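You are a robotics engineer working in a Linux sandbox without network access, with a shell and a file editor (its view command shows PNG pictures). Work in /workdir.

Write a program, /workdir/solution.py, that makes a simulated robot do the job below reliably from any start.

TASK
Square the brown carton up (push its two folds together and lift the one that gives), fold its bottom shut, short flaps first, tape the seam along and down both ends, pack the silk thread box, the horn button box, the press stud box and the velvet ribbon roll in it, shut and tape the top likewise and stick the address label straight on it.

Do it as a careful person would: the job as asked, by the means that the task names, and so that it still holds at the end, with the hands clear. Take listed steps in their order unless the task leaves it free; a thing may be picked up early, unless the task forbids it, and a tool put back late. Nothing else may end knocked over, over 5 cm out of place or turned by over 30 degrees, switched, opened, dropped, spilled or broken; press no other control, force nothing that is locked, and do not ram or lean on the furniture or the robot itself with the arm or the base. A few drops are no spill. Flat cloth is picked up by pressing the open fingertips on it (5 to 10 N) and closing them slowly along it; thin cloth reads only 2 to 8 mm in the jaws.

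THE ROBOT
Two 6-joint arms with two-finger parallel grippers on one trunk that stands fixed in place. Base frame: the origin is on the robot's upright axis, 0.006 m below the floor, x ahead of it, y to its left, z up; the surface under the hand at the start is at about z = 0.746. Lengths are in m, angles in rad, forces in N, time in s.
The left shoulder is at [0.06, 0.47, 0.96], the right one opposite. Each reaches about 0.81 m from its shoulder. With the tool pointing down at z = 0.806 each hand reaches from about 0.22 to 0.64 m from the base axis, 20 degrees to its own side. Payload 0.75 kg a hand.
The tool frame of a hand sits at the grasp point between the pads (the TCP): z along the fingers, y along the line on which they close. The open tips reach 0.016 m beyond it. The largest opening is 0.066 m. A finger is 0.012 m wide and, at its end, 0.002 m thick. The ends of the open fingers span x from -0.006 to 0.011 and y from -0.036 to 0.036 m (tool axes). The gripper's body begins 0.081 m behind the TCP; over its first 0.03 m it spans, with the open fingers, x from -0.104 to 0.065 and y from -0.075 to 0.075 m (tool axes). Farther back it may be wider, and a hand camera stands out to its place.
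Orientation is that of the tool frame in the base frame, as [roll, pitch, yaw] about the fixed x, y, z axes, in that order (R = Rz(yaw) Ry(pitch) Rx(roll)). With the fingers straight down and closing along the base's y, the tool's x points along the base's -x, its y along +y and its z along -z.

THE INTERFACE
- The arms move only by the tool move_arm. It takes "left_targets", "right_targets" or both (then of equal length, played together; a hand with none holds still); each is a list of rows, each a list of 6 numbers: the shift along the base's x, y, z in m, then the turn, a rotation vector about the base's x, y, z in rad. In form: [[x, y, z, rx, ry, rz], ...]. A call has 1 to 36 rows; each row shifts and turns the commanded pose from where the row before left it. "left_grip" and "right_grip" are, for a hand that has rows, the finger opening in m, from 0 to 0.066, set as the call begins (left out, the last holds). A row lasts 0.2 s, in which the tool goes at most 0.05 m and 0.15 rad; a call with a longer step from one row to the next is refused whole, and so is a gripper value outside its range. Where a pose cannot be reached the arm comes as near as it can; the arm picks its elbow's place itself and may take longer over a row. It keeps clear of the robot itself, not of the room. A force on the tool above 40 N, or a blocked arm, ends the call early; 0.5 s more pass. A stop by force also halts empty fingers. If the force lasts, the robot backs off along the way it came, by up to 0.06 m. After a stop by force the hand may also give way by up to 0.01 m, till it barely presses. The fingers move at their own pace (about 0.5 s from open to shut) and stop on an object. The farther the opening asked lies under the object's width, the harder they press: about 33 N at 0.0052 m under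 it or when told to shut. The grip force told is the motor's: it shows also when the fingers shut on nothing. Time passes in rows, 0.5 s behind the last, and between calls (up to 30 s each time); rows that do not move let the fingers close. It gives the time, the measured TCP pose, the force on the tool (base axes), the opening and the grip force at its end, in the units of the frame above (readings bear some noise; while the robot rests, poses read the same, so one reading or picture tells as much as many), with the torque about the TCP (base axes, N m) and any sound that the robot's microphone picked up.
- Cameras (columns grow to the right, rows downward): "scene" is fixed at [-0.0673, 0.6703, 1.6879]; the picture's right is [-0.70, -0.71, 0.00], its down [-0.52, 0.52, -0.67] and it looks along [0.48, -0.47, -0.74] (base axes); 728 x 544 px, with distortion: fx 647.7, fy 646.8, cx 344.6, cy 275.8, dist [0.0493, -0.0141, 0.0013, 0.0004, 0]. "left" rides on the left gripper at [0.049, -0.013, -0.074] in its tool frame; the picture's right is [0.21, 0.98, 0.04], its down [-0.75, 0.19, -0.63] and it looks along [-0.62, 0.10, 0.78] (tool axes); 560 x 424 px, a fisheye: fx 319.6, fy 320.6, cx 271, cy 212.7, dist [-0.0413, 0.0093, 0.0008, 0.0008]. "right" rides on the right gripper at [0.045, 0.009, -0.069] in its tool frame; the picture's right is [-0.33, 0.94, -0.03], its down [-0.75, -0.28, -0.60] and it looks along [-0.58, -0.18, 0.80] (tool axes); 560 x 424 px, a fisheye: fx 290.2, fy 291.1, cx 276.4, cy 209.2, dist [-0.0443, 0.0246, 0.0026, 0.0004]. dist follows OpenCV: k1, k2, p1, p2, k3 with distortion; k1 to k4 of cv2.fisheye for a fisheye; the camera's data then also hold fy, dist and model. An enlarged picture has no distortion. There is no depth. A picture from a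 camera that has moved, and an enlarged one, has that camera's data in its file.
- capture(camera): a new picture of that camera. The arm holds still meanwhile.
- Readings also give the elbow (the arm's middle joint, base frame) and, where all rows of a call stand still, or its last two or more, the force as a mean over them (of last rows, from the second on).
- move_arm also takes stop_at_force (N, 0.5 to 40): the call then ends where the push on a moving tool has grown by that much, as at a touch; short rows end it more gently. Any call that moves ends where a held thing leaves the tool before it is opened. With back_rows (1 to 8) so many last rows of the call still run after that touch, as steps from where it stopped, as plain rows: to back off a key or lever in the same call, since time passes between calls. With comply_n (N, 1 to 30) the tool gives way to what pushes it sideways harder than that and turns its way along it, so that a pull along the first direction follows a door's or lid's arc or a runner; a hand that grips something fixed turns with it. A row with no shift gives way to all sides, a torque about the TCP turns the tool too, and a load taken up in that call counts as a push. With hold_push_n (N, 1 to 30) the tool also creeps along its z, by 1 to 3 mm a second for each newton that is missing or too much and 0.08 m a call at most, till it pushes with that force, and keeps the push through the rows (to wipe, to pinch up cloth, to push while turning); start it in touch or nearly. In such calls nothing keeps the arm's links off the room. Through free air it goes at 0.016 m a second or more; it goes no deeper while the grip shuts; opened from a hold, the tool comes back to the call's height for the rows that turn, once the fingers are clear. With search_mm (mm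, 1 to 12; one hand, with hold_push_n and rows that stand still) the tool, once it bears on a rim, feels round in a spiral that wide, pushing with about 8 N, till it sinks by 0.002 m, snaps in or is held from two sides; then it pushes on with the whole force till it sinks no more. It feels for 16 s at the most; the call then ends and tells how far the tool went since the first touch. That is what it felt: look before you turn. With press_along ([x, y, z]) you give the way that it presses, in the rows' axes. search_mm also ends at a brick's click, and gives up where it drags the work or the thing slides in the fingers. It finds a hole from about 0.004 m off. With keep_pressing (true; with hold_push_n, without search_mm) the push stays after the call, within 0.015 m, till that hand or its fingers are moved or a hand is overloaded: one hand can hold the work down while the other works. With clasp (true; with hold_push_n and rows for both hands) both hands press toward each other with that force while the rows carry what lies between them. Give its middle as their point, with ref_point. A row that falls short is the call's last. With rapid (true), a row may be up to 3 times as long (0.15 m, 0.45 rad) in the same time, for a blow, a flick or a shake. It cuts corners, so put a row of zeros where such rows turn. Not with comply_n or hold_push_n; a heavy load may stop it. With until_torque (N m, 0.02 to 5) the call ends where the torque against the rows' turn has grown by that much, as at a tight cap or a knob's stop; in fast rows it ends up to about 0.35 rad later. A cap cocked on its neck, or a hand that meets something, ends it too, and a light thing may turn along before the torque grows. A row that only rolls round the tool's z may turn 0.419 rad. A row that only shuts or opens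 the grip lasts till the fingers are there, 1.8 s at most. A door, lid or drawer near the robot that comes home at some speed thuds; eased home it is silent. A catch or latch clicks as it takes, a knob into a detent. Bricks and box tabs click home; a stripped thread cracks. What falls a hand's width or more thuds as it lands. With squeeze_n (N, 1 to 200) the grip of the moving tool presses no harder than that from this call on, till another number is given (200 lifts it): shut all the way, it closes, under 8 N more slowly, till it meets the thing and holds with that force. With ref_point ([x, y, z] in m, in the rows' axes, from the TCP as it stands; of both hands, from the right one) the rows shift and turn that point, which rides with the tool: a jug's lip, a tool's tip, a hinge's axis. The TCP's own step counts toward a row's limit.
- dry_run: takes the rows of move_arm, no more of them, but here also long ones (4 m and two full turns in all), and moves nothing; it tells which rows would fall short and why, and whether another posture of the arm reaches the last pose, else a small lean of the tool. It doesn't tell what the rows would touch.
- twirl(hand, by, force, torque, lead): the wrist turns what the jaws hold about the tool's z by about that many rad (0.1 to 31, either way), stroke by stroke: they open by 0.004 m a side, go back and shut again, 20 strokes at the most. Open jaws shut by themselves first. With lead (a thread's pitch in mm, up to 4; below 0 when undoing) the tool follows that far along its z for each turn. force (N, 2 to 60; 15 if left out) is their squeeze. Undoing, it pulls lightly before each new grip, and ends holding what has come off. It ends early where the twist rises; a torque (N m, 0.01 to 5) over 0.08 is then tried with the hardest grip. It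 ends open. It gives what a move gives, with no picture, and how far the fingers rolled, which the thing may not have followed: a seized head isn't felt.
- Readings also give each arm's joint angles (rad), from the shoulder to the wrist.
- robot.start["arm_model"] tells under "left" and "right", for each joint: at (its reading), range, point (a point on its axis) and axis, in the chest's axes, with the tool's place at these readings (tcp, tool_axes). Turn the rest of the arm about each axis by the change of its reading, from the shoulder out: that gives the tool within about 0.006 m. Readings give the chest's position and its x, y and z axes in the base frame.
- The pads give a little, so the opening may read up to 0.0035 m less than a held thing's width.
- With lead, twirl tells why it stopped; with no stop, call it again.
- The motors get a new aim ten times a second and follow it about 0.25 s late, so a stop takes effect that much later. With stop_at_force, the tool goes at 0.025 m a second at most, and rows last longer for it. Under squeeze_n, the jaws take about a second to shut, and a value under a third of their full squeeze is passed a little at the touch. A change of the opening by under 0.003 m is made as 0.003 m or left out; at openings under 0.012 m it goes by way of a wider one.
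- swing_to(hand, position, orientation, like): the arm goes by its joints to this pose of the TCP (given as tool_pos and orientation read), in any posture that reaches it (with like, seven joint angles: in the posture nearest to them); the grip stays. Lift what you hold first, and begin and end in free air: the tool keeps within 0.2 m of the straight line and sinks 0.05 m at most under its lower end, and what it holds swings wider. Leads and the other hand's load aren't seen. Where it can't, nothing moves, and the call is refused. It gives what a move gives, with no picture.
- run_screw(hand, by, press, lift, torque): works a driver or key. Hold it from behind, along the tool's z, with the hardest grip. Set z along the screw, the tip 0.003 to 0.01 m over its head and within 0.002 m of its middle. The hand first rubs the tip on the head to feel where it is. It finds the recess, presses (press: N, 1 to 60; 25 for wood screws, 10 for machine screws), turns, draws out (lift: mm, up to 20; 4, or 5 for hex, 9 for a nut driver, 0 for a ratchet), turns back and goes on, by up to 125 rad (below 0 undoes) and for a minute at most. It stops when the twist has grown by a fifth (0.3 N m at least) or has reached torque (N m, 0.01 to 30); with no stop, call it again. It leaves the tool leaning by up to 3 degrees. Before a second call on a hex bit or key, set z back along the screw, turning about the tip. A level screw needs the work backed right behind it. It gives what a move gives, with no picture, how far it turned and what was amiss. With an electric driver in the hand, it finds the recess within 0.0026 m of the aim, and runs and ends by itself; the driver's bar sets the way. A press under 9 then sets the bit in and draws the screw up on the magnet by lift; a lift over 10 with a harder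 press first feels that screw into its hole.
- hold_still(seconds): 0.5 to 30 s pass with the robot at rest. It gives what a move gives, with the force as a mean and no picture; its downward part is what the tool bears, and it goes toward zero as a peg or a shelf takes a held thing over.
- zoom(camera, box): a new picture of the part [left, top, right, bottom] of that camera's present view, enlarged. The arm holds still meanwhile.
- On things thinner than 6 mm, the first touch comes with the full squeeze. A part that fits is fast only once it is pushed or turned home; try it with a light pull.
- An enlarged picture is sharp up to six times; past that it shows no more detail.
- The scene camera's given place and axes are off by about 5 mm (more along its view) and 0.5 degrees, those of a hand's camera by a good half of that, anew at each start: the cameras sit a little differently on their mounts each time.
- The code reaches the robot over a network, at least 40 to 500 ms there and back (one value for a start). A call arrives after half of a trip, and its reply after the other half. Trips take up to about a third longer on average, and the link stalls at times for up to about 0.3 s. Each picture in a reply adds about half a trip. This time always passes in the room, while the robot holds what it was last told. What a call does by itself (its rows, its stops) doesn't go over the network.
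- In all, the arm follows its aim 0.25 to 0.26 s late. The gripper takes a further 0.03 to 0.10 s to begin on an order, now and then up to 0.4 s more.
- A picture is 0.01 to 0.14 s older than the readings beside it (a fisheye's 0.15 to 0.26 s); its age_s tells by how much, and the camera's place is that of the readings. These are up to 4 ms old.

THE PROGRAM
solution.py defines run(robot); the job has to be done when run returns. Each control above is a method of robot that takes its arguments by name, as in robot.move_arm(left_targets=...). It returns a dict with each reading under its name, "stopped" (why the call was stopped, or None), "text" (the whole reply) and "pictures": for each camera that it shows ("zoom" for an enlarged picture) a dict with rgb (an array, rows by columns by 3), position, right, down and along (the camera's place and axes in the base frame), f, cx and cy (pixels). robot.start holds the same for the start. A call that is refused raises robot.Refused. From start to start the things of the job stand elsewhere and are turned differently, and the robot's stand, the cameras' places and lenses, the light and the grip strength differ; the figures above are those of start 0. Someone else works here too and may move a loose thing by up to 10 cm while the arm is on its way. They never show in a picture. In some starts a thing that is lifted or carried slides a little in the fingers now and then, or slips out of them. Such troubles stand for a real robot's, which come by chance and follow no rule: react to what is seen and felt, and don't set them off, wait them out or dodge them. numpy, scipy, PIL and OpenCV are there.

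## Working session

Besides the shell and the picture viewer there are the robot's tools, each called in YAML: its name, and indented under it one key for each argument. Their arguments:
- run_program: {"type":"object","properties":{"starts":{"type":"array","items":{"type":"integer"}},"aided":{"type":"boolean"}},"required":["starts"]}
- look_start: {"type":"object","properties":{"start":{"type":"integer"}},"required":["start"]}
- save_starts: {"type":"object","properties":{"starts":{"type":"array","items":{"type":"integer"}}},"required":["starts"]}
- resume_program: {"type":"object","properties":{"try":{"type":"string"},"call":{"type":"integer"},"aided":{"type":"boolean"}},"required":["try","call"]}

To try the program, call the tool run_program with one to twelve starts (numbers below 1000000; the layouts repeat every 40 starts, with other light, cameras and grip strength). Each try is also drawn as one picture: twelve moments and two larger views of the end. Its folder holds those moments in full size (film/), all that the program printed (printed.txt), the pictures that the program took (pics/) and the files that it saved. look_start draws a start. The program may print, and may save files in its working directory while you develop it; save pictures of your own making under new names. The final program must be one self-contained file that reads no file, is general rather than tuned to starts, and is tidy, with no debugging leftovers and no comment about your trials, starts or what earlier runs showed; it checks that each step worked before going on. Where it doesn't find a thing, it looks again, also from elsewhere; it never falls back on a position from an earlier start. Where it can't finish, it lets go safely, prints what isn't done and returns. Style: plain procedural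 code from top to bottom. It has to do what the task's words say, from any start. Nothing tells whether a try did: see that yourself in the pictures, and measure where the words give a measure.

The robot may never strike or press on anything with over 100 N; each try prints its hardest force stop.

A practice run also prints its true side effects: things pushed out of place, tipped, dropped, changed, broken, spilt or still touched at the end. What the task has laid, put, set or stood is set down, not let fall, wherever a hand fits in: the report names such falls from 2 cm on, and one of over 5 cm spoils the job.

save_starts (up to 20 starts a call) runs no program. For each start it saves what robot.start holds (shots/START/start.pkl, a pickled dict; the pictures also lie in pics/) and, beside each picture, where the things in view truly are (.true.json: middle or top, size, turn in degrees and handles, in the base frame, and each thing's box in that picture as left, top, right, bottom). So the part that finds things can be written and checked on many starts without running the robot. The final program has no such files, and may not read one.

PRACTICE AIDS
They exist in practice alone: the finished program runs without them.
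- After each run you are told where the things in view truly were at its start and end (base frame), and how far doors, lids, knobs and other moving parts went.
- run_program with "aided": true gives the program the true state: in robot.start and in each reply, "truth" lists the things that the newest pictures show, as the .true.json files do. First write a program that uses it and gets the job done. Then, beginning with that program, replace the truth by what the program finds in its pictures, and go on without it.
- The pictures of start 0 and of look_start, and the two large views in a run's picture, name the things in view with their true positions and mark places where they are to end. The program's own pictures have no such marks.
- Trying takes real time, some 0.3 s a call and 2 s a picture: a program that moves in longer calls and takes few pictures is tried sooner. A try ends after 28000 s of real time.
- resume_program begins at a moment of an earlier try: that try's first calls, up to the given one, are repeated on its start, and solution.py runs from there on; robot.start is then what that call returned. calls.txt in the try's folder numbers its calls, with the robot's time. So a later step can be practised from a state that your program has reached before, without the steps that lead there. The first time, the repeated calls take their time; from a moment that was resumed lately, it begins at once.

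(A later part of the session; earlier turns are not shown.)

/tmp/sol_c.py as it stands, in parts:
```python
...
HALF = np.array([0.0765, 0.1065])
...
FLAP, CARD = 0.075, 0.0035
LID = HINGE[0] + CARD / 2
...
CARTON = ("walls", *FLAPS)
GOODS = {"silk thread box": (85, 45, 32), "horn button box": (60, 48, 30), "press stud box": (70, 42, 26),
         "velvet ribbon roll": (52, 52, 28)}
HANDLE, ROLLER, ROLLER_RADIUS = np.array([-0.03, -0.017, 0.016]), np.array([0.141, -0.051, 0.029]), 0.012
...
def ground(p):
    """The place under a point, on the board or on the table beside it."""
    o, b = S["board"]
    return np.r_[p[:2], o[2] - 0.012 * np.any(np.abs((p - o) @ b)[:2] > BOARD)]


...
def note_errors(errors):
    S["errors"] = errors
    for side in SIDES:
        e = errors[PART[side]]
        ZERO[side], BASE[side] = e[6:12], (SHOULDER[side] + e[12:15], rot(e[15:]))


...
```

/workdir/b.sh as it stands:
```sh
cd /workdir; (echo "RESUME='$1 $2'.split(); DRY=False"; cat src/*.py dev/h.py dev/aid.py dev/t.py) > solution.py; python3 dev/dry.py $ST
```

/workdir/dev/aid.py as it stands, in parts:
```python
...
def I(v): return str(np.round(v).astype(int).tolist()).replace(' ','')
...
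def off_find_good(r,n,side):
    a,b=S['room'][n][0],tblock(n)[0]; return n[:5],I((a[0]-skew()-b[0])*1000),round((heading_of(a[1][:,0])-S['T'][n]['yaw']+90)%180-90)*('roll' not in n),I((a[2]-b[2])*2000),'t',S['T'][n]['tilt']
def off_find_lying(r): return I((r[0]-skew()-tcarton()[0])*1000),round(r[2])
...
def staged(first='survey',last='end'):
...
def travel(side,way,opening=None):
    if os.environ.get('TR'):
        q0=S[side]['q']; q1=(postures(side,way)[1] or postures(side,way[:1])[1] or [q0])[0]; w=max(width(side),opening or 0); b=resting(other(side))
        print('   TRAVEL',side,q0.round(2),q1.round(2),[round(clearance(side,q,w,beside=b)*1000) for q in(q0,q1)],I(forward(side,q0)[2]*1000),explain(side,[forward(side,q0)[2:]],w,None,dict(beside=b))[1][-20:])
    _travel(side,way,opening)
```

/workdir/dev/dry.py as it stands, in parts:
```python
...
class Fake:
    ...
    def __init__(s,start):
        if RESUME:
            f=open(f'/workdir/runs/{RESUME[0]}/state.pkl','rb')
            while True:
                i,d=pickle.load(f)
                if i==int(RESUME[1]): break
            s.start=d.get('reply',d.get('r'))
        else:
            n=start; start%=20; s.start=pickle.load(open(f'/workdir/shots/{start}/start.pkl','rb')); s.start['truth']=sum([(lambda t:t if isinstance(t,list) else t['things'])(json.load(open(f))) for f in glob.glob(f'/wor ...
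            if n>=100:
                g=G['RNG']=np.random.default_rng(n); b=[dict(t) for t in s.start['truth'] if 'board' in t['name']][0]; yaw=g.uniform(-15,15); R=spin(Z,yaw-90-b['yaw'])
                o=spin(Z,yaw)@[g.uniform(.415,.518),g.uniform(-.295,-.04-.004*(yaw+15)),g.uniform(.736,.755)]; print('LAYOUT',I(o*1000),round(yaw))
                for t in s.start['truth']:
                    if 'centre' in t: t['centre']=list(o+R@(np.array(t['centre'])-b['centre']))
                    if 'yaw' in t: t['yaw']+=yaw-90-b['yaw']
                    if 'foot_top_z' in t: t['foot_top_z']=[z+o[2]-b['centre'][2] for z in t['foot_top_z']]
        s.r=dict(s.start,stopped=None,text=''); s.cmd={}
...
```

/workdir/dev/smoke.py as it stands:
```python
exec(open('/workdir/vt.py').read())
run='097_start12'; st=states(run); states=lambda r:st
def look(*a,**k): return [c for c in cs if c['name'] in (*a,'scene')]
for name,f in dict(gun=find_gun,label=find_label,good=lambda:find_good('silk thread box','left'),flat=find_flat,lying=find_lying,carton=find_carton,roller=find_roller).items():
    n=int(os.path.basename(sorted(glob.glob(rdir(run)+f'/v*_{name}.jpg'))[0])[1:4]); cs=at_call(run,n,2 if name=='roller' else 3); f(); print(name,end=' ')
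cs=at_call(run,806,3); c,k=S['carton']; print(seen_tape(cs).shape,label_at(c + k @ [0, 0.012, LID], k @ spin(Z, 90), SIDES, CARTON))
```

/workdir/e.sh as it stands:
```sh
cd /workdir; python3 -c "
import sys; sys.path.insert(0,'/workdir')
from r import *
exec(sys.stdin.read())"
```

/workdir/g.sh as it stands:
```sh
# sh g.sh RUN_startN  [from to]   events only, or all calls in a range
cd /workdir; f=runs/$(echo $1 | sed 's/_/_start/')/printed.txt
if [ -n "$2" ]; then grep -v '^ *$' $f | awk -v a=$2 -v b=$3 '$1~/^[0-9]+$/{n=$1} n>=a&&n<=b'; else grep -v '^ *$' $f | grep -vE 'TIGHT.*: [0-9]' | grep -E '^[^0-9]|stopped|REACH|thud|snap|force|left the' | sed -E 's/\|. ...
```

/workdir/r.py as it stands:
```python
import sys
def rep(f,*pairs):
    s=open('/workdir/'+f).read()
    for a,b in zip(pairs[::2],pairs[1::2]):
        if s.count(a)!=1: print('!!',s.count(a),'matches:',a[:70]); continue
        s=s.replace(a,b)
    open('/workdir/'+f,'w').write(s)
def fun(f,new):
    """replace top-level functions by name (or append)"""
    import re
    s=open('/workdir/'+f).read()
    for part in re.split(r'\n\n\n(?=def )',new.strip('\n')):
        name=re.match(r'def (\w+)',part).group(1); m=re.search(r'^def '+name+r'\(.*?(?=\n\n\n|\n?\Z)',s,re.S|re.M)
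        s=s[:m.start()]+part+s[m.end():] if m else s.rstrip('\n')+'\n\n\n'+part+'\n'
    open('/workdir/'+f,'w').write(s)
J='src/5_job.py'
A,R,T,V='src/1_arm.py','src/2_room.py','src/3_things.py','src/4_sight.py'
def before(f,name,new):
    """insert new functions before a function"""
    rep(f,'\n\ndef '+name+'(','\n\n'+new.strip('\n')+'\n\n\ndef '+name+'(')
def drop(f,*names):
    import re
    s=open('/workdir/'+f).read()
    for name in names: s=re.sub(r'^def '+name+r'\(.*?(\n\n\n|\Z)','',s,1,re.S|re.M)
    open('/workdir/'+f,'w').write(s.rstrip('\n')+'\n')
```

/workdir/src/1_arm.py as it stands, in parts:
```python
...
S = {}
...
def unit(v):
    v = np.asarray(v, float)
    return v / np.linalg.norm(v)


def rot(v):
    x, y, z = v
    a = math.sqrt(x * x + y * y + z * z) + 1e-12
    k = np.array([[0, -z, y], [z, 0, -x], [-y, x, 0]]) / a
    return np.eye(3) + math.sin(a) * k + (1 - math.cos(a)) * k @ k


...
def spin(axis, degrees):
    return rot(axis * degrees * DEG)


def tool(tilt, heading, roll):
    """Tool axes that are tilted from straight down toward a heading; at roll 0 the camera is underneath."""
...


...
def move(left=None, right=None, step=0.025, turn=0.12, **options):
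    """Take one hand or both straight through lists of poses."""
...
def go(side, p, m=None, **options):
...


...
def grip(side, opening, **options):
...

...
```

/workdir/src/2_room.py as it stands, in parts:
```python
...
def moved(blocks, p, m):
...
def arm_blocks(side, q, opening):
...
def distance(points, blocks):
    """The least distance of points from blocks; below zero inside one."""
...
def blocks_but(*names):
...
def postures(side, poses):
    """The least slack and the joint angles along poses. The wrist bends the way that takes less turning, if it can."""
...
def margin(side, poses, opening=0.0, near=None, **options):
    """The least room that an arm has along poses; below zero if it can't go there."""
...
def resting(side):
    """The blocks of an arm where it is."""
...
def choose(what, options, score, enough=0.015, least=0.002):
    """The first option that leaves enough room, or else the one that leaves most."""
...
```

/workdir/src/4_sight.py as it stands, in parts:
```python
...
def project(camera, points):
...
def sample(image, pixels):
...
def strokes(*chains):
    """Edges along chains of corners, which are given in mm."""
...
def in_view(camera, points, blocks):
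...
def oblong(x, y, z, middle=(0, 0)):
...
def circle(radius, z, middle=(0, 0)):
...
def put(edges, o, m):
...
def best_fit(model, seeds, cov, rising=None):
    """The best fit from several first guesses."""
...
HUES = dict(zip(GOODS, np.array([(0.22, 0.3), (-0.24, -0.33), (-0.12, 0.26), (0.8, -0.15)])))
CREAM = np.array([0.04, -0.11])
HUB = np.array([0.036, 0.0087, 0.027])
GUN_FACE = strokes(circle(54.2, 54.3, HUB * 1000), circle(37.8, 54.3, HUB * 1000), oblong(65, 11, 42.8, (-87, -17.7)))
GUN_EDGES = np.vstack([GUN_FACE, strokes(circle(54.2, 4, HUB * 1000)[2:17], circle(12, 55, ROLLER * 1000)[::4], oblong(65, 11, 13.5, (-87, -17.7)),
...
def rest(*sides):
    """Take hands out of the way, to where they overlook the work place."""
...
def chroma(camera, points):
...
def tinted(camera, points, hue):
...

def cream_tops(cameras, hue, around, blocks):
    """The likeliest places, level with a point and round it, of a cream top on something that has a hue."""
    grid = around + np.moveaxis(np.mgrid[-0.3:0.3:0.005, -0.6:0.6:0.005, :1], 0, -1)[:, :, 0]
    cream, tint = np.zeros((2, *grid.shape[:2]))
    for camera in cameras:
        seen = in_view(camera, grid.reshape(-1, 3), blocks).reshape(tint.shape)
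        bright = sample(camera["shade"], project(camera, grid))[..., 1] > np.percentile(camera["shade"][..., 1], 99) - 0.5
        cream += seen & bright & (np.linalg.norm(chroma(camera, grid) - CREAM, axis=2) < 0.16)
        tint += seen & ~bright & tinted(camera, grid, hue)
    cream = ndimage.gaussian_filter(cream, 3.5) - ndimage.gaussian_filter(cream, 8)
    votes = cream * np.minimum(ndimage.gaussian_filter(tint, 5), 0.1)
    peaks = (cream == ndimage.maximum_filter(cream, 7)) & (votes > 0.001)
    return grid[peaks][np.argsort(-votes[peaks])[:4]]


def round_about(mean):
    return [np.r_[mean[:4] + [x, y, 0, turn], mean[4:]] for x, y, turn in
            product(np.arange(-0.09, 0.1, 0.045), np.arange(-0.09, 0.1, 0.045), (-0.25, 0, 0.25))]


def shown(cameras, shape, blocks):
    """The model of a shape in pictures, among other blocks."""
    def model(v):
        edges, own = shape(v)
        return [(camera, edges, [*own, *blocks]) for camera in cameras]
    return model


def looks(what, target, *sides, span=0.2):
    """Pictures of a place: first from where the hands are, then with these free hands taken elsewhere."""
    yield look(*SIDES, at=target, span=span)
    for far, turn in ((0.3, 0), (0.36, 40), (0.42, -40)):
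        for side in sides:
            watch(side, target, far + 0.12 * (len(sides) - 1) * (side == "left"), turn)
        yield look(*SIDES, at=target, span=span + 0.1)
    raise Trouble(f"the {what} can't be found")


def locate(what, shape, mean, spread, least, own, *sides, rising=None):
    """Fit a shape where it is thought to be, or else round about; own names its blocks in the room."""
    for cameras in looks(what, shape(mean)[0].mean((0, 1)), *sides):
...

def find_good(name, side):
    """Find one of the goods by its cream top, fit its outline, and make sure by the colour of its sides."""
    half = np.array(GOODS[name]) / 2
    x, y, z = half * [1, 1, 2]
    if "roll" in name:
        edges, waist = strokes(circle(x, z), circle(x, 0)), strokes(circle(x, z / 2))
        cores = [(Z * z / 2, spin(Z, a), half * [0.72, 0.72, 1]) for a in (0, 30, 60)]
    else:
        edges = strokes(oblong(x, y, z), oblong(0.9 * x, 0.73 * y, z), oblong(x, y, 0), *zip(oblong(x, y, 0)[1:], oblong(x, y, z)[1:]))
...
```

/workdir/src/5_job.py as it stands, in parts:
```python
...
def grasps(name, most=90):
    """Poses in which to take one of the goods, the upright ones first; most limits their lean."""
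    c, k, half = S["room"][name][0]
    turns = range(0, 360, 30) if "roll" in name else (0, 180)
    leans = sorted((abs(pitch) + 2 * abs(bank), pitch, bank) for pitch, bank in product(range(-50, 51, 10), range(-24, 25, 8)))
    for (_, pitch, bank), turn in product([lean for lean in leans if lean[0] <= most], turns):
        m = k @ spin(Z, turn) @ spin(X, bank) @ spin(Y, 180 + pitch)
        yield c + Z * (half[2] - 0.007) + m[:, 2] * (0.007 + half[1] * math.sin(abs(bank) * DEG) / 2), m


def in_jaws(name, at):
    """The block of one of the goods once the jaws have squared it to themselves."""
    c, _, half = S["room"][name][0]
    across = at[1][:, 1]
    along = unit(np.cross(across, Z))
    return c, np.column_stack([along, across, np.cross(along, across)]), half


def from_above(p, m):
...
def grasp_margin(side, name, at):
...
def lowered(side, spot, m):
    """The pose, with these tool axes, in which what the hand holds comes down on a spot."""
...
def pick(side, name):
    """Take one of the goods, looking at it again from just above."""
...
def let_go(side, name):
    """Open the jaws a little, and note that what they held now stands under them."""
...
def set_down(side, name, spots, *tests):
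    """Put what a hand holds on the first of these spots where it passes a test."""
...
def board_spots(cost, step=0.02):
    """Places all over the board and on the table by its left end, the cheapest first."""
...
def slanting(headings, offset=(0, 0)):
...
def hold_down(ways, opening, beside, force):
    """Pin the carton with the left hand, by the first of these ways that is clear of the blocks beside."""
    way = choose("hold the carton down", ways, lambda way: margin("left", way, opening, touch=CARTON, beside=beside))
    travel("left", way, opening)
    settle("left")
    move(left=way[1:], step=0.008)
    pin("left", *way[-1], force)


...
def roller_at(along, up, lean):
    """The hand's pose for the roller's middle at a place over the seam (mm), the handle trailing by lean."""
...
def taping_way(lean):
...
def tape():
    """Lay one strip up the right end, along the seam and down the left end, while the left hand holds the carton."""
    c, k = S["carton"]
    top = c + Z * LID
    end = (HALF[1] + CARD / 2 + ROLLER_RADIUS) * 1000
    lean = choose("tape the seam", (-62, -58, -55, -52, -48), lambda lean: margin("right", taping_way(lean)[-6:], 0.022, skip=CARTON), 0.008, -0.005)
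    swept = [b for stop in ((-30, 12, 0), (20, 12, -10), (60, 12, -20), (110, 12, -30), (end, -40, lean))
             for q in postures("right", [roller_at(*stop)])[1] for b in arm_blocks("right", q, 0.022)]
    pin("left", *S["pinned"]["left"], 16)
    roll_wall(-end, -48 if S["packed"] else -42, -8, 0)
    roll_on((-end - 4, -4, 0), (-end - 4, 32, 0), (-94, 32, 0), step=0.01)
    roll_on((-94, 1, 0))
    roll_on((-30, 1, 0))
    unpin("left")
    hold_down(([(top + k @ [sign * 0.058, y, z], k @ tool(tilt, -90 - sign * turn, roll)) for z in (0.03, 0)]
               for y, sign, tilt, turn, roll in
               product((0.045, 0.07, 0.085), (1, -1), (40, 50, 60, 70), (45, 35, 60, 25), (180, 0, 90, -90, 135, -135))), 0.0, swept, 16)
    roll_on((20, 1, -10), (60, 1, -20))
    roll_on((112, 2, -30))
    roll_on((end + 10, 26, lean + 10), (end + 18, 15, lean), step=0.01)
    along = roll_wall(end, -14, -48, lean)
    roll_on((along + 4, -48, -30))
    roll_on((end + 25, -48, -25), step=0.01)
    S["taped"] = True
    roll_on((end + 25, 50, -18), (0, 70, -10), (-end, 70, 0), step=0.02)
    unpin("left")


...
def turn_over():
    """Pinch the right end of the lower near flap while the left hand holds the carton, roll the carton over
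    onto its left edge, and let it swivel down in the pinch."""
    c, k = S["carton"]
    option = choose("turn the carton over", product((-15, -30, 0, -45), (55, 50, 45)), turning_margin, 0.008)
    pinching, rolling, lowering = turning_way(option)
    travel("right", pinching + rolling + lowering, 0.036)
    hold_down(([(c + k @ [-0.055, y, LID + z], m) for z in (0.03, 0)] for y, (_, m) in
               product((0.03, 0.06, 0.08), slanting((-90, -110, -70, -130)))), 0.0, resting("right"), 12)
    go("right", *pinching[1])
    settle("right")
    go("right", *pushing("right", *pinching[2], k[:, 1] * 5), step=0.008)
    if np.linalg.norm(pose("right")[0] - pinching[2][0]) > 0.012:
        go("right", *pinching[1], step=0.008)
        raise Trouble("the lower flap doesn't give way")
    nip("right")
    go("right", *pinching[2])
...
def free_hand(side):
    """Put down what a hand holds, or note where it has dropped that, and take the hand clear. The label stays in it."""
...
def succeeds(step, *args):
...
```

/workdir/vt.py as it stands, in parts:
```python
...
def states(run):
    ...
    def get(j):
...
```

View /workdir/pics/m.png

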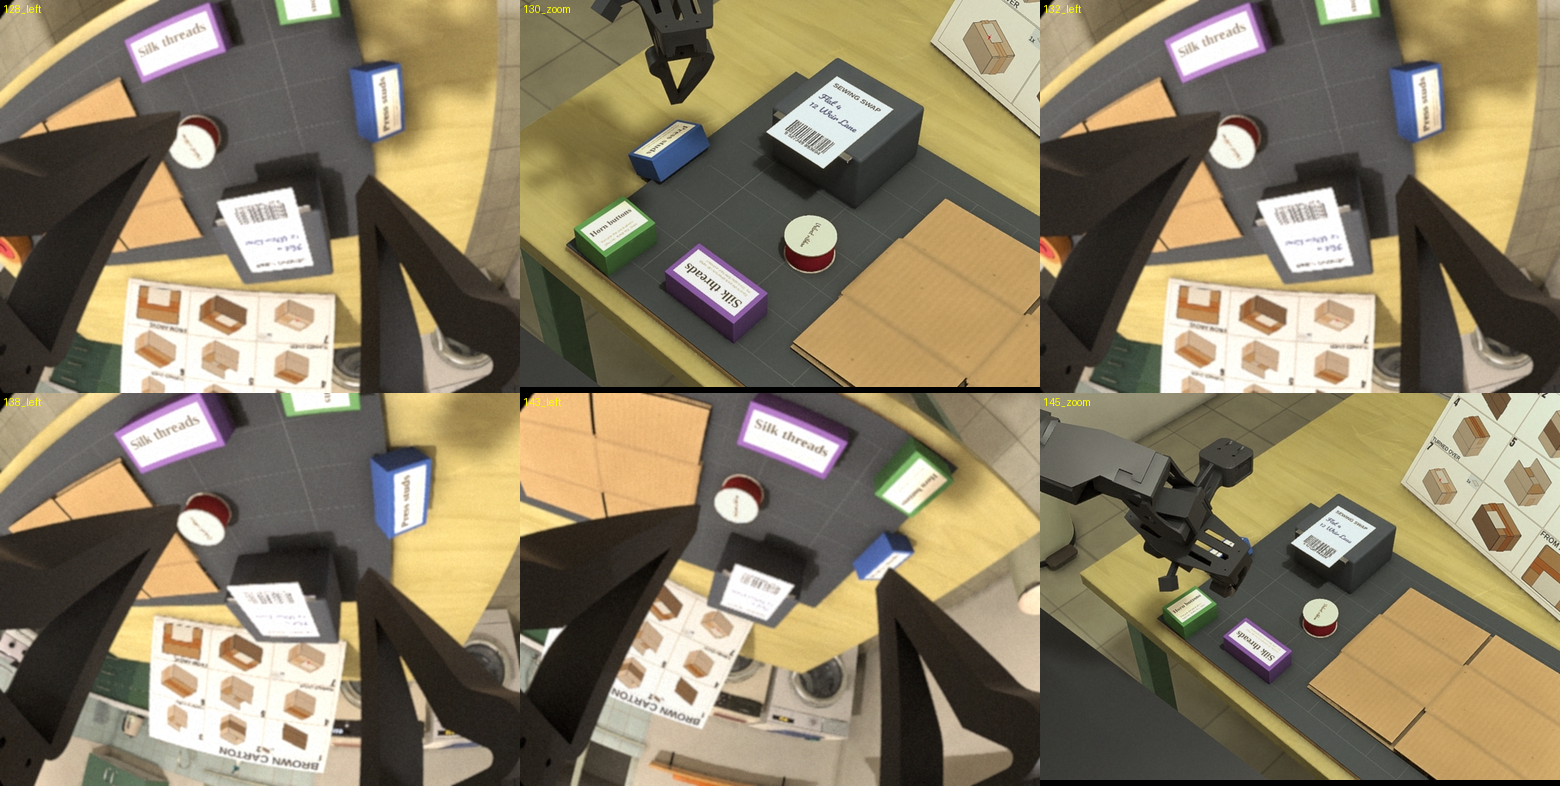

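```bash
cd /workdir && sh e.sh <<'EOF'
fun(V,'''def cream_tops(cameras, hue, around, blocks):
    """The likeliest places, level with a point and round it, of a cream top on something that has a hue; and those of that hue alone."""
    def peaks(image, votes, most):
        found = (image == ndimage.maximum_filter(image, 7)) & (votes > 0.001)
        return list(grid[found][np.argsort(-votes[found])[:most]])

    grid = around + np.moveaxis(np.mgrid[-0.3:0.3:0.005, -0.6:0.6:0.005, :1], 0, -1)[:, :, 0]
    cream, tint = np.zeros((2, *grid.shape[:2]))
    for camera in cameras:
        seen = in_view(camera, grid.reshape(-1, 3), blocks).reshape(tint.shape)
        bright = sample(camera["shade"], project(camera, grid))[..., 1] > np.percentile(camera["shade"][..., 1], 99) - 0.5
        cream += seen & bright & (np.linalg.norm(chroma(camera, grid) - CREAM, axis=2) < 0.16)
        tint += seen & ~bright & tinted(camera, grid, hue)
    cream, blobs = (ndimage.gaussian_filter(image, 3.5) - ndimage.gaussian_filter(image, 8) for image in (cream, tint))
    return peaks(cream, cream * np.minimum(ndimage.gaussian_filter(tint, 5), 0.1), 4), peaks(blobs, blobs - 0.1, 2)


def find_good(name, side):
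    """Find one of the goods by its colours and fit its outline: upright, or else tilted or on another face."""
    def fitted(spot, rest, turns, tilt):
        def lying(v):
            return v[:3], rot([*v[5:], 0]) @ rot(Z * v[3]), np.abs(rest) @ half * v[4]

        def shape(v):
            c, k, _ = lying(v)
            return put(edges * v[4], c, k @ rest), moved([(0 * Z, m, size * v[4]) for m, size in cores], c, k @ rest)

        seeds = [np.r_[ground(spot) + Z * (np.abs(rest[2]) @ half), turn, 1, 0, 0] for turn in turns]
        spread = [0.01, 0.01, 0.002 + 0.02 * tilt, 0.15 if len(turns) > 1 else 0.001, 0.04, tilt, tilt]
        v, _, found = best_fit(shown(cameras, shape, blocks), seeds, np.diag(spread) ** 2)
        points = put(waist[:, 0] * v[4], v[:3], lying(v)[1] @ rest)
        hued = np.concatenate([tinted(camera, points[None], HUES[name])[0, in_view(camera, points, blocks + shape(v)[1])] for camera in cameras])
        known = hued.sum() > 1 + 0.2 * len(hued) or any(np.linalg.norm((c - v[:3])[:2]) < 0.015 for c in last)
        return (found - 0.3).sum() * (known and found.mean() > 0.57 and len(found) > 30), lying(v)

    half, edges, waist, cores = good_outline(name)
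    last = [c for c, _, _ in S["room"].pop(name, [])]
    around = ground(last[0] if last else S["label"][0] - X * 0.08) + Z * 2 * half[2]
    blocks = blocks_but("leaflet", "board")
    for cameras in looks(name, around, side):
        tops, blobs = cream_tops(cameras, HUES[name], around, blocks)
        upright = (fitted(spot, np.eye(3), np.arange(0, 3, 9 if "roll" in name else 0.4), 0.001) for spot in tops + last)
        others = (fitted(spot, rest, np.arange(0, 6.2, 0.4), 0.15) for spot, rest in product(blobs + tops[:1] + last, GOOD_RESTS))
        score, place = next((found for found in upright if found[0]), None) or max(others, key=lambda found: found[0], default=(0, None))
        if score:
            S["room"][name] = [place]
            return
''')
before(V,'find_good','''def good_outline(name):
    """Half sizes, edges, a line round the coloured sides, and the solid parts of one of the goods, about its middle."""
    x, y, z = half = np.array(GOODS[name]) / 2
    if "roll" in name:
        return (half / 1000, strokes(circle(x, z), circle(x, -z)), strokes(circle(x, 0)),
                [(spin(Z, turn), half * [0.72, 0.72, 1] / 1000) for turn in (0, 30, 60)])
    top, bottom = oblong(x, y, z), oblong(x, y, -z)
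    return (half / 1000, strokes(top, oblong(0.9 * x, 0.73 * y, z), bottom, *zip(bottom[1:], top[1:])), strokes(oblong(x, y, 0)),
            [(np.eye(3), half / 1000)])
''')
rep(V,'CREAM = np.array([0.04, -0.11])\n','CREAM = np.array([0.04, -0.11])\nGOOD_RESTS = (np.eye(3), spin(X, 180), spin(X, 90), np.array([Y, Z, X]))\n')
rep(J,'''turns = range(0, 360, 30) if "roll" in name else (0, 180)''','''turns = range(0, 360, 30) if np.isclose(half[0], half[1]) else (0, 180)''',
'yield c + Z * (half[2] - 0.007) +','yield c + k[:, 2] * (half[2] - 0.007) +',
'''    c, _, half = S["room"][name][0]
    across = at[1][:, 1]
    along = unit(np.cross(across, Z))''','''    c, k, half = S["room"][name][0]
    across = at[1][:, 1]
    along = unit(np.cross(across, k[:, 2]))''')
EOF
sed -i 's/def cream_tops/def coloured_spots/; s/= cream_tops(/= coloured_spots(/' src/4_sight.py; grep -n '"roll"' src/*.py | cut -c1-120; python3 dev/smoke.py; ls dev; sed -n 1,30p dev/drops.py | cut -c1-200
```

```text
src/4_sight.py:475:    if "roll" in name:
src/4_sight.py:507:        upright = (fitted(spot, np.eye(3), np.arange(0, 3, 9 if "roll" in name else 0.4), 0.001) for 
gun label good flat lying carton roller (15,) 0.01581221324861088
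aid.py
arm_v1.py
c1.py
c2.py
c3.py
cam.py
cartonset.py
cramp.py
drops.py
dry.py
ends.py
ex.py
flatwhy.py
goodset.py
gunfind.py
gunset.py
h.py
inhand.py
kin.py
lay.py
lays.py
map.py
mapw.py
pins.py
plot.py
rollset.py
smoke.py
sq.py
t.py
t_cal.py
t_lay.py
t_map.py
tails.py
tapes.py
wall.py
x0.py
exec(open('/workdir/vt.py').read())
import re
for run in sorted(sum((glob.glob('/workdir/runs/'+a.replace('_','_start')) for a in sys.argv[1:]),[])):
    run=os.path.basename(run); ns=[int(l.split()[0]) for l in open(rdir(run)+'/printed.txt') if l[0].isdigit() and 'left the tool' in l]
    if not ns: continue
    st=states(run)
    for n in ns:
        try:
            d=st[n-1]; side='left' if '(left' in st[n]['reply']['stopped'] else 'right'; load=d['load'][side]; name={'gun':'red tape gun','carton':'brown carton'}.get(load,load)
            m=n-1
            while m in st and st[m]['load'][side]: m-=1
            a=d['T'].get(name); b=next((st[j]['T'][name] for j in range(n+2,n+25) if j in st and st[j]['T'][name]['centre']!=st[n]['T'][name]['centre']),st[n]['T'][name])
            print(run,n,str(load)[:5],f"held {st[n]['reply']['time']-st[m+1]['reply']['time']:.0f}s tool z+{(st[n]['reply'][side+'_tool_pos'][2]-d['board'][0][2])*1000:.0f} ends tilt{b['tilt']} yaw{b[
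        except Exception as e: print(run,n,repr(e)[:30])
```

```bash
cd /workdir && cat dev/goodset.py | cut -c1-260; cat c.sh w.sh k.sh | cut -c1-400
```

```text
exec(open('/workdir/vt.py').read())
import re
def cases():
    for r in sorted(glob.glob('/workdir/runs/09[0-4]*'))+sorted(glob.glob('/workdir/runs/08[5-9]*')):
        run=os.path.basename(r); cs=[int(os.path.basename(f)[1:4]) for f in sorted(glob.glob(r+'/v*_good.jpg'))]
        if not cs: continue
        for c in ([113,118,127,132,137,142] if run=='094_start0' else cs[3:4]):
            try: cams_=at_call(run,c,3)
            except Exception as e: print(run,c,'skip',repr(e)[:50]); continue
            if 'feeder' in S['room'] and [x['name'] for x in cams_]==['left','right','scene']: yield run,c,cams_
# coverage: sh c.sh starts...   (only failures and very tight places)
cd /workdir; cp solution.py /tmp/sol_c.py; echo $* | tr ' ' '\n' | xargs -P 2 -I{} sh -c 'echo "{}: $(SOL=/tmp/sol_c.py AT=1 V=1 OMP_NUM_THREADS=1 nice python3 dev/dry.py {} | grep -E "TIGHT.*: -([3-9]|[0-9][0-9])|Trouble|Error|STAGE|LAYOUT|DRAG|GAVE" | awk "/STAGE/{st=\$2;next}{printf \"[%s] %s; \",st,\$0}" | sed -E "s/ +/ /g; s/\[square\] ASIDE |TIGHT |Trouble: |there is no room to |\[\] LAYOUT 
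cd /workdir; W=1 V=1 python3 dev/dry.py $1 | grep -E 'WHY|TIGHT|Trouble|Error|STAGE|File' | grep -vE ' in (run|main|staged|job|choose)' | sed -E 's/ +/ /g' | tail -${2:-12} | cut -c1-260
# sh k.sh RUN starts...   compact events
cd /workdir; n=$1; shift; for r in "$@"; do echo; echo "== $r"; G="STAGE|Trouble|REACH|thud|tape|DRAG|SLIDE|ASIDE|roller|END|GAVE|File|Error|_at${X:+|$X}" C=90 sh g.sh ${n}_$r | sed -E 's/; the commanded.*//; s/stopped in row/row/; s/Trouble:/!/; s/STAGE ([a-z0-9]*) at /\U\1 /; s/ +$//; s/^ //' | uniq -c | sed -E 's/^ *1 //; s/^ *([0-9]+) /\1x /' | tr '\n' ';'; done
```

save_starts:
  starts: [20,21,22,23,24,25,26,27,28,29]

```text
shots/20: start.pkl, pics/000_scene.true.json, pics/000_right.true.json, pics/000_left.true.json
shots/21: start.pkl, pics/000_scene.true.json, pics/000_right.true.json, pics/000_left.true.json
shots/22: start.pkl, pics/000_scene.true.json, pics/000_right.true.json, pics/000_left.true.json
shots/23: start.pkl, pics/000_scene.true.json, pics/000_right.true.json, pics/000_left.true.json
shots/24: start.pkl, pics/000_scene.true.json, pics/000_right.true.json, pics/000_left.true.json
shots/25: start.pkl, pics/000_scene.true.json, pics/000_right.true.json, pics/000_left.true.json
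shots/26: start.pkl, pics/000_scene.true.json, pics/000_right.true.json, pics/000_left.true.json
shots/27: start.pkl, pics/000_scene.true.json, pics/000_right.true.json, pics/000_left.true.json
shots/28: start.pkl, pics/000_scene.true.json, pics/000_right.true.json, pics/000_left.true.json
shots/29: start.pkl, pics/000_scene.true.json, pics/000_right.true.json, pics/000_left.true.json
```

```bash
cd /workdir && sed -i 's/n=start; start%=20;/n=start; start%=20 if n>=100 else 40;/' dev/dry.py && cat > dev/pinopt.py <<'EOF'
exec(open('/workdir/vt.py').read())
for run in sys.argv[1:]:
    st=states(run); last=None
    for i,s in st.items():
        pin_=s.get('pinned',{}).get('left')
        if pin_ is not None and last is None and s['load']['right']=='gun':
            S.update(s); note_errors(S['errors']); c,k=S['carton']; top=c+Z*LID; end=(HALF[1]+CARD/2+ROLLER_RADIUS)*1000
            lean = choose("tape the seam", (-62, -58, -55, -52, -48), lambda lean: margin("right", taping_way(lean)[-6:], 0.022, skip=CARTON), 0.008, -0.005)
            swept = [b for stop in ((-30, 12, 0), (20, 12, -10), (60, 12, -20), (110, 12, -30), (end, -40, lean)) for q in postures("right", [roller_at(*stop)])[1] for b in arm_blocks("right", q, 0.022)]
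            print(run,i,end=': ')
            for rolls in ((180,0),(160,-160,20,-20),(135,-135),(90,-90)):
                r=max((round(1000*margin('left',[(top + k @ [sign * 0.058, y, z], k @ tool(tilt, -90 - sign * turn, roll)) for z in (0.03, 0)],0,touch=CARTON,beside=swept)),y,sign,tilt,turn,roll) for y, sign, tilt, turn, roll in product((0.02,0.045, 0.07, 0.085), (1, -1), (30,40, 50, 60, 70,78), (45, 35, 60, 25,15,75), rolls))
                print(r,end=' ')
            print()
        last=pin_
EOF
python3 dev/pinopt.py 110_start12 110_start11 101_start10 102_start8 097_start12 110_start4
```

```text
110_start12 312: (17, 0.085, 1, 78, 60, 0) (18, 0.085, 1, 78, 60, 160) (17, 0.085, 1, 78, 60, 135) (16, 0.085, 1, 78, 60, 90) 
110_start12 666: (17, 0.085, 1, 78, 60, 0) (17, 0.085, 1, 70, 60, 160) (17, 0.085, 1, 60, 60, 135) (16, 0.085, 1, 78, 60, 90) 
110_start11 314: (17, 0.085, 1, 78, 60, 180) (18, 0.085, 1, 78, 60, 160) (17, 0.085, 1, 78, 60, 135) (16, 0.085, 1, 78, 60, 90) 
110_start11 411: (17, 0.085, 1, 78, 60, 180) (18, 0.085, 1, 78, 60, 160) (17, 0.085, 1, 78, 60, 135) (16, 0.085, 1, 78, 60, 90) 
110_start11 841: (17, 0.085, 1, 78, 60, 0) (17, 0.085, 1, 78, 45, -20) (17, 0.085, 1, 70, 60, 135) (16, 0.085, 1, 78, 60, 90) 
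101_start10 286: (17, 0.085, 1, 78, 60, 180) (18, 0.085, 1, 78, 60, 160) (18, 0.085, 1, 70, 75, 135) (17, 0.085, 1, 70, 75, 90) 
101_start10 627: (17, 0.085, 1, 78, 45, 180) (17, 0.085, 1, 78, 45, -20) (17, 0.085, 1, 70, 60, 135) (16, 0.085, 1, 78, 60, 90) 
102_start8 374: (17, 0.085, 1, 78, 75, 0) (18, 0.085, 1, 78, 60, 160) (18, 0.085, 1, 70, 75, 135) (17, 0.085, 1, 78, 75, 90) 
102_start8 729: (17, 0.085, 1, 78, 60, 0) (17, 0.085, 1, 70, 60, -20) (17, 0.085, 1, 60, 60, 135) (15, 0.085, 1, 60, 60, 90) 
097_start12 387: (17, 0.085, 1, 78, 75, 0) (18, 0.085, 1, 78, 75, 160) (18, 0.085, 1, 78, 75, 135) (17, 0.085, 1, 78, 75, 90) 
097_start12 709: (17, 0.085, 1, 78, 45, 180) (17, 0.07, 1, 70, 60, -20) (17, 0.085, 1, 50, 60, 135) (15, 0.085, 1, 50, 75, 90) 
110_start4 364: (17, 0.085, 1, 78, 60, 180) (18, 0.085, 1, 78, 60, 160) (17, 0.085, 1, 78, 60, 135) (16, 0.085, 1, 78, 60, 90) 
110_start4 739: (17, 0.085, 1, 78, 60, 0) (17, 0.085, 1, 78, 60, -20) (17, 0.085, 1, 78, 60, 135) (16, 0.085, 1, 78, 60, 90) 
```

```bash
cd /workdir && sh e.sh <<'EOF'
rep(J,'(45, 35, 60, 25), (180, 0, 90, -90, 135, -135))), 0.0, swept, 16)','(45, 35, 60, 25), (180, 0))), 0.0, swept, 16)',
'''    hold_down(([(c + k @ [-0.055, y, LID + z], m) for z in (0.03, 0)] for y, (_, m) in
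               product((0.03, 0.06, 0.08), slanting((-90, -110, -70, -130)))), 0.0, resting("right"), 12)''',
'''    hold_down(([(c + k @ [-0.055, y, LID + z], k @ tool(*angles)) for z in (0.03, 0)] for y, *angles in
               product((0.03, 0.06, 0.08), (35, 45, 25, 55, 65, 15, 75), (-90, -110, -70, -130), (0, 180))), 0.0, resting("right"), 12)''',
'''    """Pin the carton with the left hand, by the first of these ways that is clear of the blocks beside."""''',
'''    """Pin the carton with the left hand, by the first of these ways that is clear of the blocks beside.
    The fingers have to stand on edge: laid flat, their thin ends would dig into the card."""''')
rep('dev/pinopt.py','for rolls in ((180,0),(160,-160,20,-20),(135,-135),(90,-90)):','for rolls in ((180,0),):','r=max((round(','r=next(x for x in ((round(','(0.02,0.045, 0.07, 0.085), (1, -1), (30,40, 50, 60, 70,78), (45, 35, 60, 25,15,75), rolls))','(0.045, 0.07, 0.085), (1, -1), (40, 50, 60, 70), (45, 35, 60, 25), rolls)) if x[0]>=15)')
EOF
python3 dev/pinopt.py 110_start12 110_start11 101_start10 102_start8 097_start12 101_start15
```

```text
110_start12 312: (16, 0.045, 1, 70, 45, 180) 
110_start12 666: (16, 0.045, 1, 70, 45, 0) 
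110_start11 314: (15, 0.045, 1, 60, 60, 180) 
110_start11 411: (15, 0.045, 1, 60, 60, 180) 
110_start11 841: (16, 0.045, 1, 70, 45, 180) 
101_start10 286: (15, 0.045, 1, 50, 60, 180) 
101_start10 627: (16, 0.045, 1, 70, 45, 180) 
102_start8 374: (15, 0.045, 1, 50, 60, 180) 
102_start8 729: (16, 0.045, 1, 70, 45, 0) 
097_start12 387: (15, 0.045, 1, 50, 60, 180) 
097_start12 709: (15, 0.045, 1, 50, 60, 0) 
101_start15 366: (15, 0.045, 1, 50, 60, 180) 
101_start15 735: (16, 0.045, 1, 70, 45, 180) 
```

```bash
cd /workdir && sh e.sh <<'EOF'
rep('dev/aid.py',"I((a[2]-b[2])*2000),'t',S['T'][n]['tilt']","I(a[2]*2000),'t',round(np.degrees(np.arccos(min(1,a[1][2,2])))),S['T'][n]['tilt']")
EOF
cat > dev/t.py <<'EOF'
def tumble(name,axis):
    was=S['room'][name][0][0]
    pick('left',name)
    _,axes,half=S['held']['left'][0]
    spots=[p for p in board_spots(lambda p: np.linalg.norm(p-was)) if distance((p+Z*0.01)[None],blocks_but('board'))>0.055 and abs(((p-S['board'][0])@S['board'][1])[0])<0.11]
    options=(lowered('left',spot+Z*0.012,spin(Z,turn)@spin(axis,a)@axes.T) for spot in spots for turn in range(0,360,30) for a in ((62,-62) if axis is X else (75,-75)))
    p,m=choose('tumble',options,lambda at: min(margin('left',[(at[0]+Z*0.06,at[1]),at],0.066,touch=('board',))+0.012,grasp_margin('left',name,(at[0]+Z*0.02,at[1]))),0.004)
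    p=p+Z*0.012
    travel('left',[(p+Z*0.06,m),(p,m)]); go('left',p); let_go('left',name); grip('left',0.066); move(left=from_above(p,m)[1::-1]); find_good(name,'left')
def again(name):
    was=S['room'][name][0][0]
    pick('left',name); set_down('left',name,board_spots(lambda p: np.linalg.norm(p-was)),lambda: True); find_good(name,'left')
def main(robot):
    staged('survey','things')
    g=list(GOODS)
    for name,axis in ((g[2],X),(g[3],X),(g[1],Y),(g[0],X),(g[2],X),(g[0],X)):
        print('STAGE tumble',name); succeeds(tumble,name,axis) or free_hand('left')
    for name in g:
        print('STAGE again',name); succeeds(again,name) or free_hand('left')
EOF
ST=26 sh b.sh; V=1 python3 dev/dry.py 26 | grep -E "STAGE|Trouble|TIGHT"
```

```text
END 122 242
STAGE survey at 0
STAGE things at 2
STAGE square at 4
STAGE tumble press stud box
STAGE tumble velvet ribbon roll
STAGE tumble horn button box
STAGE tumble silk thread box
STAGE tumble press stud box
STAGE tumble silk thread box
STAGE again silk thread box
STAGE again horn button box
STAGE again press stud box
STAGE again velvet ribbon roll
```

run_program:
  starts: [26,27]
  aided: true

```text
start 26: the program ran to its end; ended at 553 s after 348 calls; force stops 0; side effects: swap threads was dropped, not set down; silk thread box was let fall 7 cm into its place; picture: runs/115_start26/film.png
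truly, at the start (base frame, m): brown carton middle [0.469, -0.073, 0.761], turned -93.0 degrees; silk thread box middle [0.345, 0.125, 0.776], turned 87.0 degrees; brown carton inside top [0.424, -0.07, 0.838], turned -93.0 degrees; horn button box middle [0.336, 0.25, 0.775], turned -7.0 degrees; press stud box middle [0.464, 0.293, 0.77], turned 176.0 degrees; velvet ribbon roll middle [0.452, 0.092, 0.774], turned -171.0 degrees; address label middle [0.556, 0.148, 0.834], turned -93.0 degrees; brown carton left bottom flap middle [0.386, -0.038, 0.768], turned to 0.0 degrees (shut 90.0, open 0.0); brown carton front bottom flap middle [0.38, -0.068, 0.761], turned to 0.0 degrees (shut 90.0, open 0.0); brown carton back bottom flap middle [0.371, -0.217, 0.77], turned to 0.0 degrees (shut 90.0, open 0.0); brown carton left wall middle [0.47, -0.043, 0.768], turned to 2.0 degrees (shut 90.0, open 0.0); black project board middle [0.459, -0.147, 0.753], turned -93.0 degrees; brown carton back wall middle [0.46, -0.222, 0.77], turned to 178.0 degrees (shut 90.0, open 0.0); brown carton left top flap middle [0.555, -0.048, 0.768], turned to 0.0 degrees (shut 90.0, open 0.0); brown carton front top flap middle [0.557, -0.078, 0.761], turned to 0.0 degrees (shut 90.0, open 0.0); label feeder middle [0.582, 0.146, 0.797], turned -93.0 degrees
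truly, at the end (base frame, m): brown carton middle [0.469, -0.073, 0.761], turned -93.0 degrees; silk thread box middle [0.373, 0.066, 0.776], turned 178.0 degrees; brown carton inside top [0.424, -0.07, 0.838], turned -93.0 degrees; horn button box middle [0.424, 0.347, 0.779], turned -77.0 degrees; press stud box middle [0.451, 0.208, 0.773], turned 180.0 degrees; velvet ribbon roll middle [0.487, 0.028, 0.782], turned -170.0 degrees; address label middle [0.556, 0.148, 0.834], turned -93.0 degrees; brown carton left wall middle [0.47, -0.043, 0.768], turned to 2.0 degrees (shut 90.0, open 0.0); brown carton left top flap middle [0.555, -0.048, 0.768], turned to 0.0 degrees (shut 90.0, open 0.0); brown carton left bottom flap middle [0.386, -0.038, 0.768], turned to 0.0 degrees (shut 90.0, open 0.0); brown carton front top flap middle [0.557, -0.078, 0.761], turned to 0.0 degrees (shut 90.0, open 0.0); brown carton front bottom flap middle [0.38, -0.068, 0.761], turned to 0.0 degrees (shut 90.0, open 0.0); label feeder middle [0.582, 0.146, 0.797], turned -93.0 degrees; black project board middle [0.459, -0.147, 0.753], turned -93.0 degrees; brown carton back wall middle [0.46, -0.222, 0.77], turned to 178.0 degrees (shut 90.0, open 0.0); brown carton back top flap middle [0.549, -0.228, 0.77], turned to 0.0 degrees (shut 90.0, open 0.0)
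truly, parts that move: brown carton left bottom flap turns from 90 (shut) to 0 (open) degrees: 0 at the start, 0 to 0 on the way, 0 at the end; brown carton front bottom flap turns from 90 (shut) to 0 (open) degrees: 0 at the start, 0 to 0 on the way, 0 at the end; brown carton back bottom flap turns from 90 (shut) to 0 (open) degrees: 0 at the start, 0 to 0 on the way, 0 at the end; brown carton left wall turns from 90 (shut) to 0 (open) degrees: 2 at the start, 2 to 2 on the way, 2 at the end; brown carton back wall turns from 90 (shut) to 0 (open) degrees: 178 at the start, 178 to 178 on the way, 178 at the end; brown carton left top flap turns from 90 (shut) to 0 (open) degrees: 0 at the start, 0 to 0 on the way, 0 at the end; brown carton front top flap turns from 90 (shut) to 0 (open) degrees: 0 at the start, 0 to 0 on the way, 0 at the end; brown carton back top flap turns from 90 (shut) to 0 (open) degrees: 0 at the start, 0 to 0 on the way, 0 at the end

start 27: the program ran to its end; ended at 596 s after 331 calls; force stops 0; side effects: silk thread box was let fall 4 cm into its place; picture: runs/115_start27/film.png
truly, at the start (base frame, m): brown carton middle [0.427, -0.138, 0.746], turned -90.0 degrees; silk thread box middle [0.324, 0.077, 0.76], turned 27.0 degrees; brown carton inside top [0.382, -0.138, 0.823], turned -90.0 degrees; horn button box middle [0.361, 0.164, 0.759], turned 126.0 degrees; press stud box middle [0.458, 0.199, 0.757], turned -156.0 degrees; velvet ribbon roll middle [0.412, 0.058, 0.758], turned -172.0 degrees; address label middle [0.504, 0.087, 0.82], turned -90.0 degrees; brown carton left bottom flap middle [0.342, -0.107, 0.753], turned to 0.0 degrees (shut 90.0, open 0.0); brown carton front bottom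 flap middle [0.338, -0.137, 0.746], turned to 0.0 degrees (shut 90.0, open 0.0); brown carton left wall middle [0.427, -0.108, 0.753], turned to 2.0 degrees (shut 90.0, open 0.0); brown carton back bottom flap middle [0.337, -0.287, 0.755], turned to 0.0 degrees (shut 90.0, open 0.0); label feeder middle [0.53, 0.086, 0.782], turned -90.0 degrees; black project board middle [0.421, -0.213, 0.738], turned -90.0 degrees; brown carton back wall middle [0.426, -0.288, 0.755], turned to 178.0 degrees (shut 90.0, open 0.0); brown carton right bottom flap middle [0.341, -0.317, 0.749], turned to -0.0 degrees (shut 90.0, open 0.0); brown carton right wall middle [0.426, -0.318, 0.749], turned to 2.0 degrees (shut 90.0, open 0.0)
truly, at the end (base frame, m): brown carton middle [0.427, -0.138, 0.746], turned -90.0 degrees; silk thread box middle [0.319, 0.05, 0.76], turned 0.0 degrees; brown carton inside top [0.382, -0.138, 0.823], turned -90.0 degrees; horn button box middle [0.38, 0.185, 0.773], turned -159.0 degrees; press stud box middle [0.461, 0.282, 0.745], turned -180.0 degrees; velvet ribbon roll middle [0.413, 0.004, 0.758], turned -56.0 degrees; address label middle [0.504, 0.087, 0.82], turned -90.0 degrees; brown carton left wall middle [0.427, -0.108, 0.753], turned to 2.0 degrees (shut 90.0, open 0.0); brown carton left bottom flap middle [0.342, -0.107, 0.753], turned to 0.0 degrees (shut 90.0, open 0.0); label feeder middle [0.53, 0.086, 0.782], turned -90.0 degrees; brown carton left top flap middle [0.512, -0.108, 0.753], turned to 0.0 degrees (shut 90.0, open 0.0); brown carton front bottom flap middle [0.338, -0.137, 0.746], turned to 0.0 degrees (shut 90.0, open 0.0); brown carton front top flap middle [0.516, -0.139, 0.746], turned to 0.0 degrees (shut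 90.0, open 0.0); black project board middle [0.421, -0.213, 0.738], turned -90.0 degrees; brown carton back wall middle [0.426, -0.288, 0.755], turned to 178.0 degrees (shut 90.0, open 0.0); brown carton back bottom flap middle [0.337, -0.287, 0.755], turned to 0.0 degrees (shut 90.0, open 0.0)
truly, parts that move: brown carton left bottom flap turns from 90 (shut) to 0 (open) degrees: 0 at the start, 0 to 0 on the way, 0 at the end; brown carton front bottom flap turns from 90 (shut) to 0 (open) degrees: 0 at the start, 0 to 0 on the way, 0 at the end; brown carton left wall turns from 90 (shut) to 0 (open) degrees: 2 at the start, 2 to 2 on the way, 2 at the end; brown carton back bottom flap turns from 90 (shut) to 0 (open) degrees: 0 at the start, 0 to 0 on the way, 0 at the end; brown carton back wall turns from 90 (shut) to 0 (open) degrees: 178 at the start, 178 to 178 on the way, 178 at the end; brown carton right bottom flap turns from 90 (shut) to 0 (open) degrees: -0 at the start, -0 to -0 on the way, -0 at the end; brown carton right wall turns from 90 (shut) to 0 (open) degrees: 2 at the start, 2 to 2 on the way, 2 at the end; brown carton left top flap turns from 90 (shut) to 0 (open) degrees: 0 at the start, 0 to 0 on the way, 0 at the end
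```

```bash
cd /workdir && sh g.sh 115_26 | cut -c1-110; sh g.sh 115_27 | cut -c1-110
```

```text
STAGE survey at 0
 board q0.74/1214 24s 
 y q0.71/2545 board [0,0,-1] zero [-4,-4,0,13,-1,-27] [11,-2,6,-36,-6,-43] 30s 
STAGE things at 90
 gun q0.80/174 [-1,1,0] 0 
 label q0.52/108 [0,-1,1] 
 good q0.84/181 silk [-1,-1,1] 0 [91,48,34] t 0 0 
 good q0.82/107 horn [0,0,0] -1 [64,51,32] t 0 0 
 good q0.62/161 press [0,1,0] 0 [75,45,28] t 24 25 
 good q0.79/109 velve [-1,-1,0] 0 [54,54,29] t 0 0 
STAGE square at 130
STAGE tumble press stud box
 good q0.77/76 press [-3,-1,2] -1 [72,43,27] t 1 0 
 good q0.76/156 press [-2,0,1] -1 [74,44,28] t 0 0 
 good q0.80/160 press [-1,-1,2] 0 [75,45,28] t 0 0 
STAGE tumble velvet ribbon roll
 good q0.79/122 velve [-1,-1,1] 0 [53,53,29] t 0 0 
 good q0.79/134 velve [-1,0,1] 0 [54,54,29] t 0 0 
STAGE tumble horn button box
 good q0.80/149 horn [0,0,1] 0 [64,51,32] t 0 0 
 good q0.89/67 horn [39,92,-4] -30 [61,30,49] t 7 90 
STAGE tumble silk thread box
 good q0.81/178 silk [0,-1,0] 0 [91,48,34] t 0 0 
 good q0.76/199 silk [-1,-1,1] 0 [91,48,34] t 0 0 
STAGE tumble press stud box
 good q0.75/153 press [-1,0,1] 0 [75,45,28] t 0 0 
 good q0.80/162 press [-1,-1,1] 0 [75,45,28] t 0 0 
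STAGE tumble silk thread box
 good q0.75/169 silk [0,0,0] 0 [91,48,34] t 0 0 
 good q0.79/212 silk [0,0,1] 0 [91,48,34] t 0 0 
STAGE again silk thread box
 good q0.74/167 silk [1,1,0] 0 [91,48,34] t 0 0 
Trouble: stopped in row 3 (left hand): the held thing left the tool; the commanded pose is now the measured on
279 L[384 52 902] e[0 0 0] F[-1 1 0] g26.2 stopped in row 3 (left hand): the held thing left the tool; the com
STAGE again horn button box
 good q0.81/124 horn [-1,0,1] -87 [51,32,64] t 0 90 
 good q0.80/140 horn [-1,0,1] -87 [51,32,63] t 0 90 
 good q0.80/139 horn [-1,-1,1] 77 [51,32,63] t 0 90 
STAGE again press stud box
 good q0.78/146 press [-2,0,1] 0 [75,45,28] t 0 0 
 good q0.80/144 press [-1,0,1] 0 [75,45,28] t 0 0 
STAGE again velvet ribbon roll
 good q0.82/107 velve [0,0,0] 0 [54,54,29] t 0 0 
 good q0.57/148 velve [2,1,-4] 0 [54,54,29] t 0 2 
END 348 552
STAGE survey at 0
 board q0.81/1174 24s 
 y q0.77/2082 board [-3,0,-1] zero [11,0,3,-30,35,-20] [14,1,1,-47,4,35] 30s 
STAGE things at 92
 gun q0.73/248 [1,-1,0] 0 
 label q0.64/108 [-1,-2,0] 
 good q0.78/195 silk [-1,-2,0] 0 [82,43,31] t 0 0 
 good q0.69/171 horn [-1,-3,1] 0 [58,46,29] t 0 0 
 good q0.68/155 press [0,-2,0] 0 [67,40,25] t 0 0 
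 good q0.64/109 velve [0,-2,0] 0 [57,57,30] t 0 0 
STAGE square at 118
STAGE tumble press stud box
 good q0.72/142 press [-1,-2,1] 0 [67,40,25] t 0 0 
 good q0.77/138 press [-1,-3,1] 0 [67,40,25] t 0 0 
STAGE tumble velvet ribbon roll
 good q0.73/94 velve [0,-2,0] 0 [56,56,30] t 0 0 
 good q0.64/134 velve [0,-2,0] 0 [56,56,30] t 0 0 
STAGE tumble horn button box
 good q0.79/107 horn [-1,-3,0] 0 [58,46,29] t 0 0 
 good q0.53/138 horn [-2,-4,1] -19 [46,29,57] t 0 90 
STAGE tumble silk thread box
 good q0.65/170 silk [-1,-3,1] 0 [82,43,31] t 0 0 
 good q0.68/189 silk [-1,-3,1] 0 [82,43,31] t 0 0 
STAGE tumble press stud box
 good q0.73/133 press [-1,-2,1] 0 [67,40,25] t 0 0 
 good q0.78/140 press [-2,-3,1] 0 [67,40,25] t 0 0 
STAGE tumble silk thread box
 good q0.68/184 silk [-1,-2,1] 0 [82,43,31] t 0 0 
 good q0.69/187 silk [-1,-3,1] 0 [82,43,31] t 0 0 
STAGE again silk thread box
 good q0.67/182 silk [-1,-2,0] 0 [82,43,31] t 0 0 
Trouble: stopped in row 7 (left hand): the held thing left the tool; the commanded pose is now the measured on
264 L[315 48 832] e[0 0 0] F[-2 0 0] g20.0 stopped in row 7 (left hand): the held thing left the tool; the com
STAGE again horn button box
 good q0.71/114 horn [-1,-3,1] -22 [46,29,58] t 1 90 
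 good q0.68/73 horn [-1,-2,0] -21 [46,29,58] t 1 90 
STAGE again press stud box
 good q0.72/131 press [-2,-3,1] 0 [67,40,25] t 0 0 
 good q0.72/119 press [-1,-3,1] 0 [67,40,25] t 0 0 
STAGE again velvet ribbon roll
 good q0.72/115 velve [0,-3,0] 0 [56,56,30] t 0 0 
 good q0.68/126 velve [0,-3,0] 0 [56,56,30] t 0 0 
END 331 594
```

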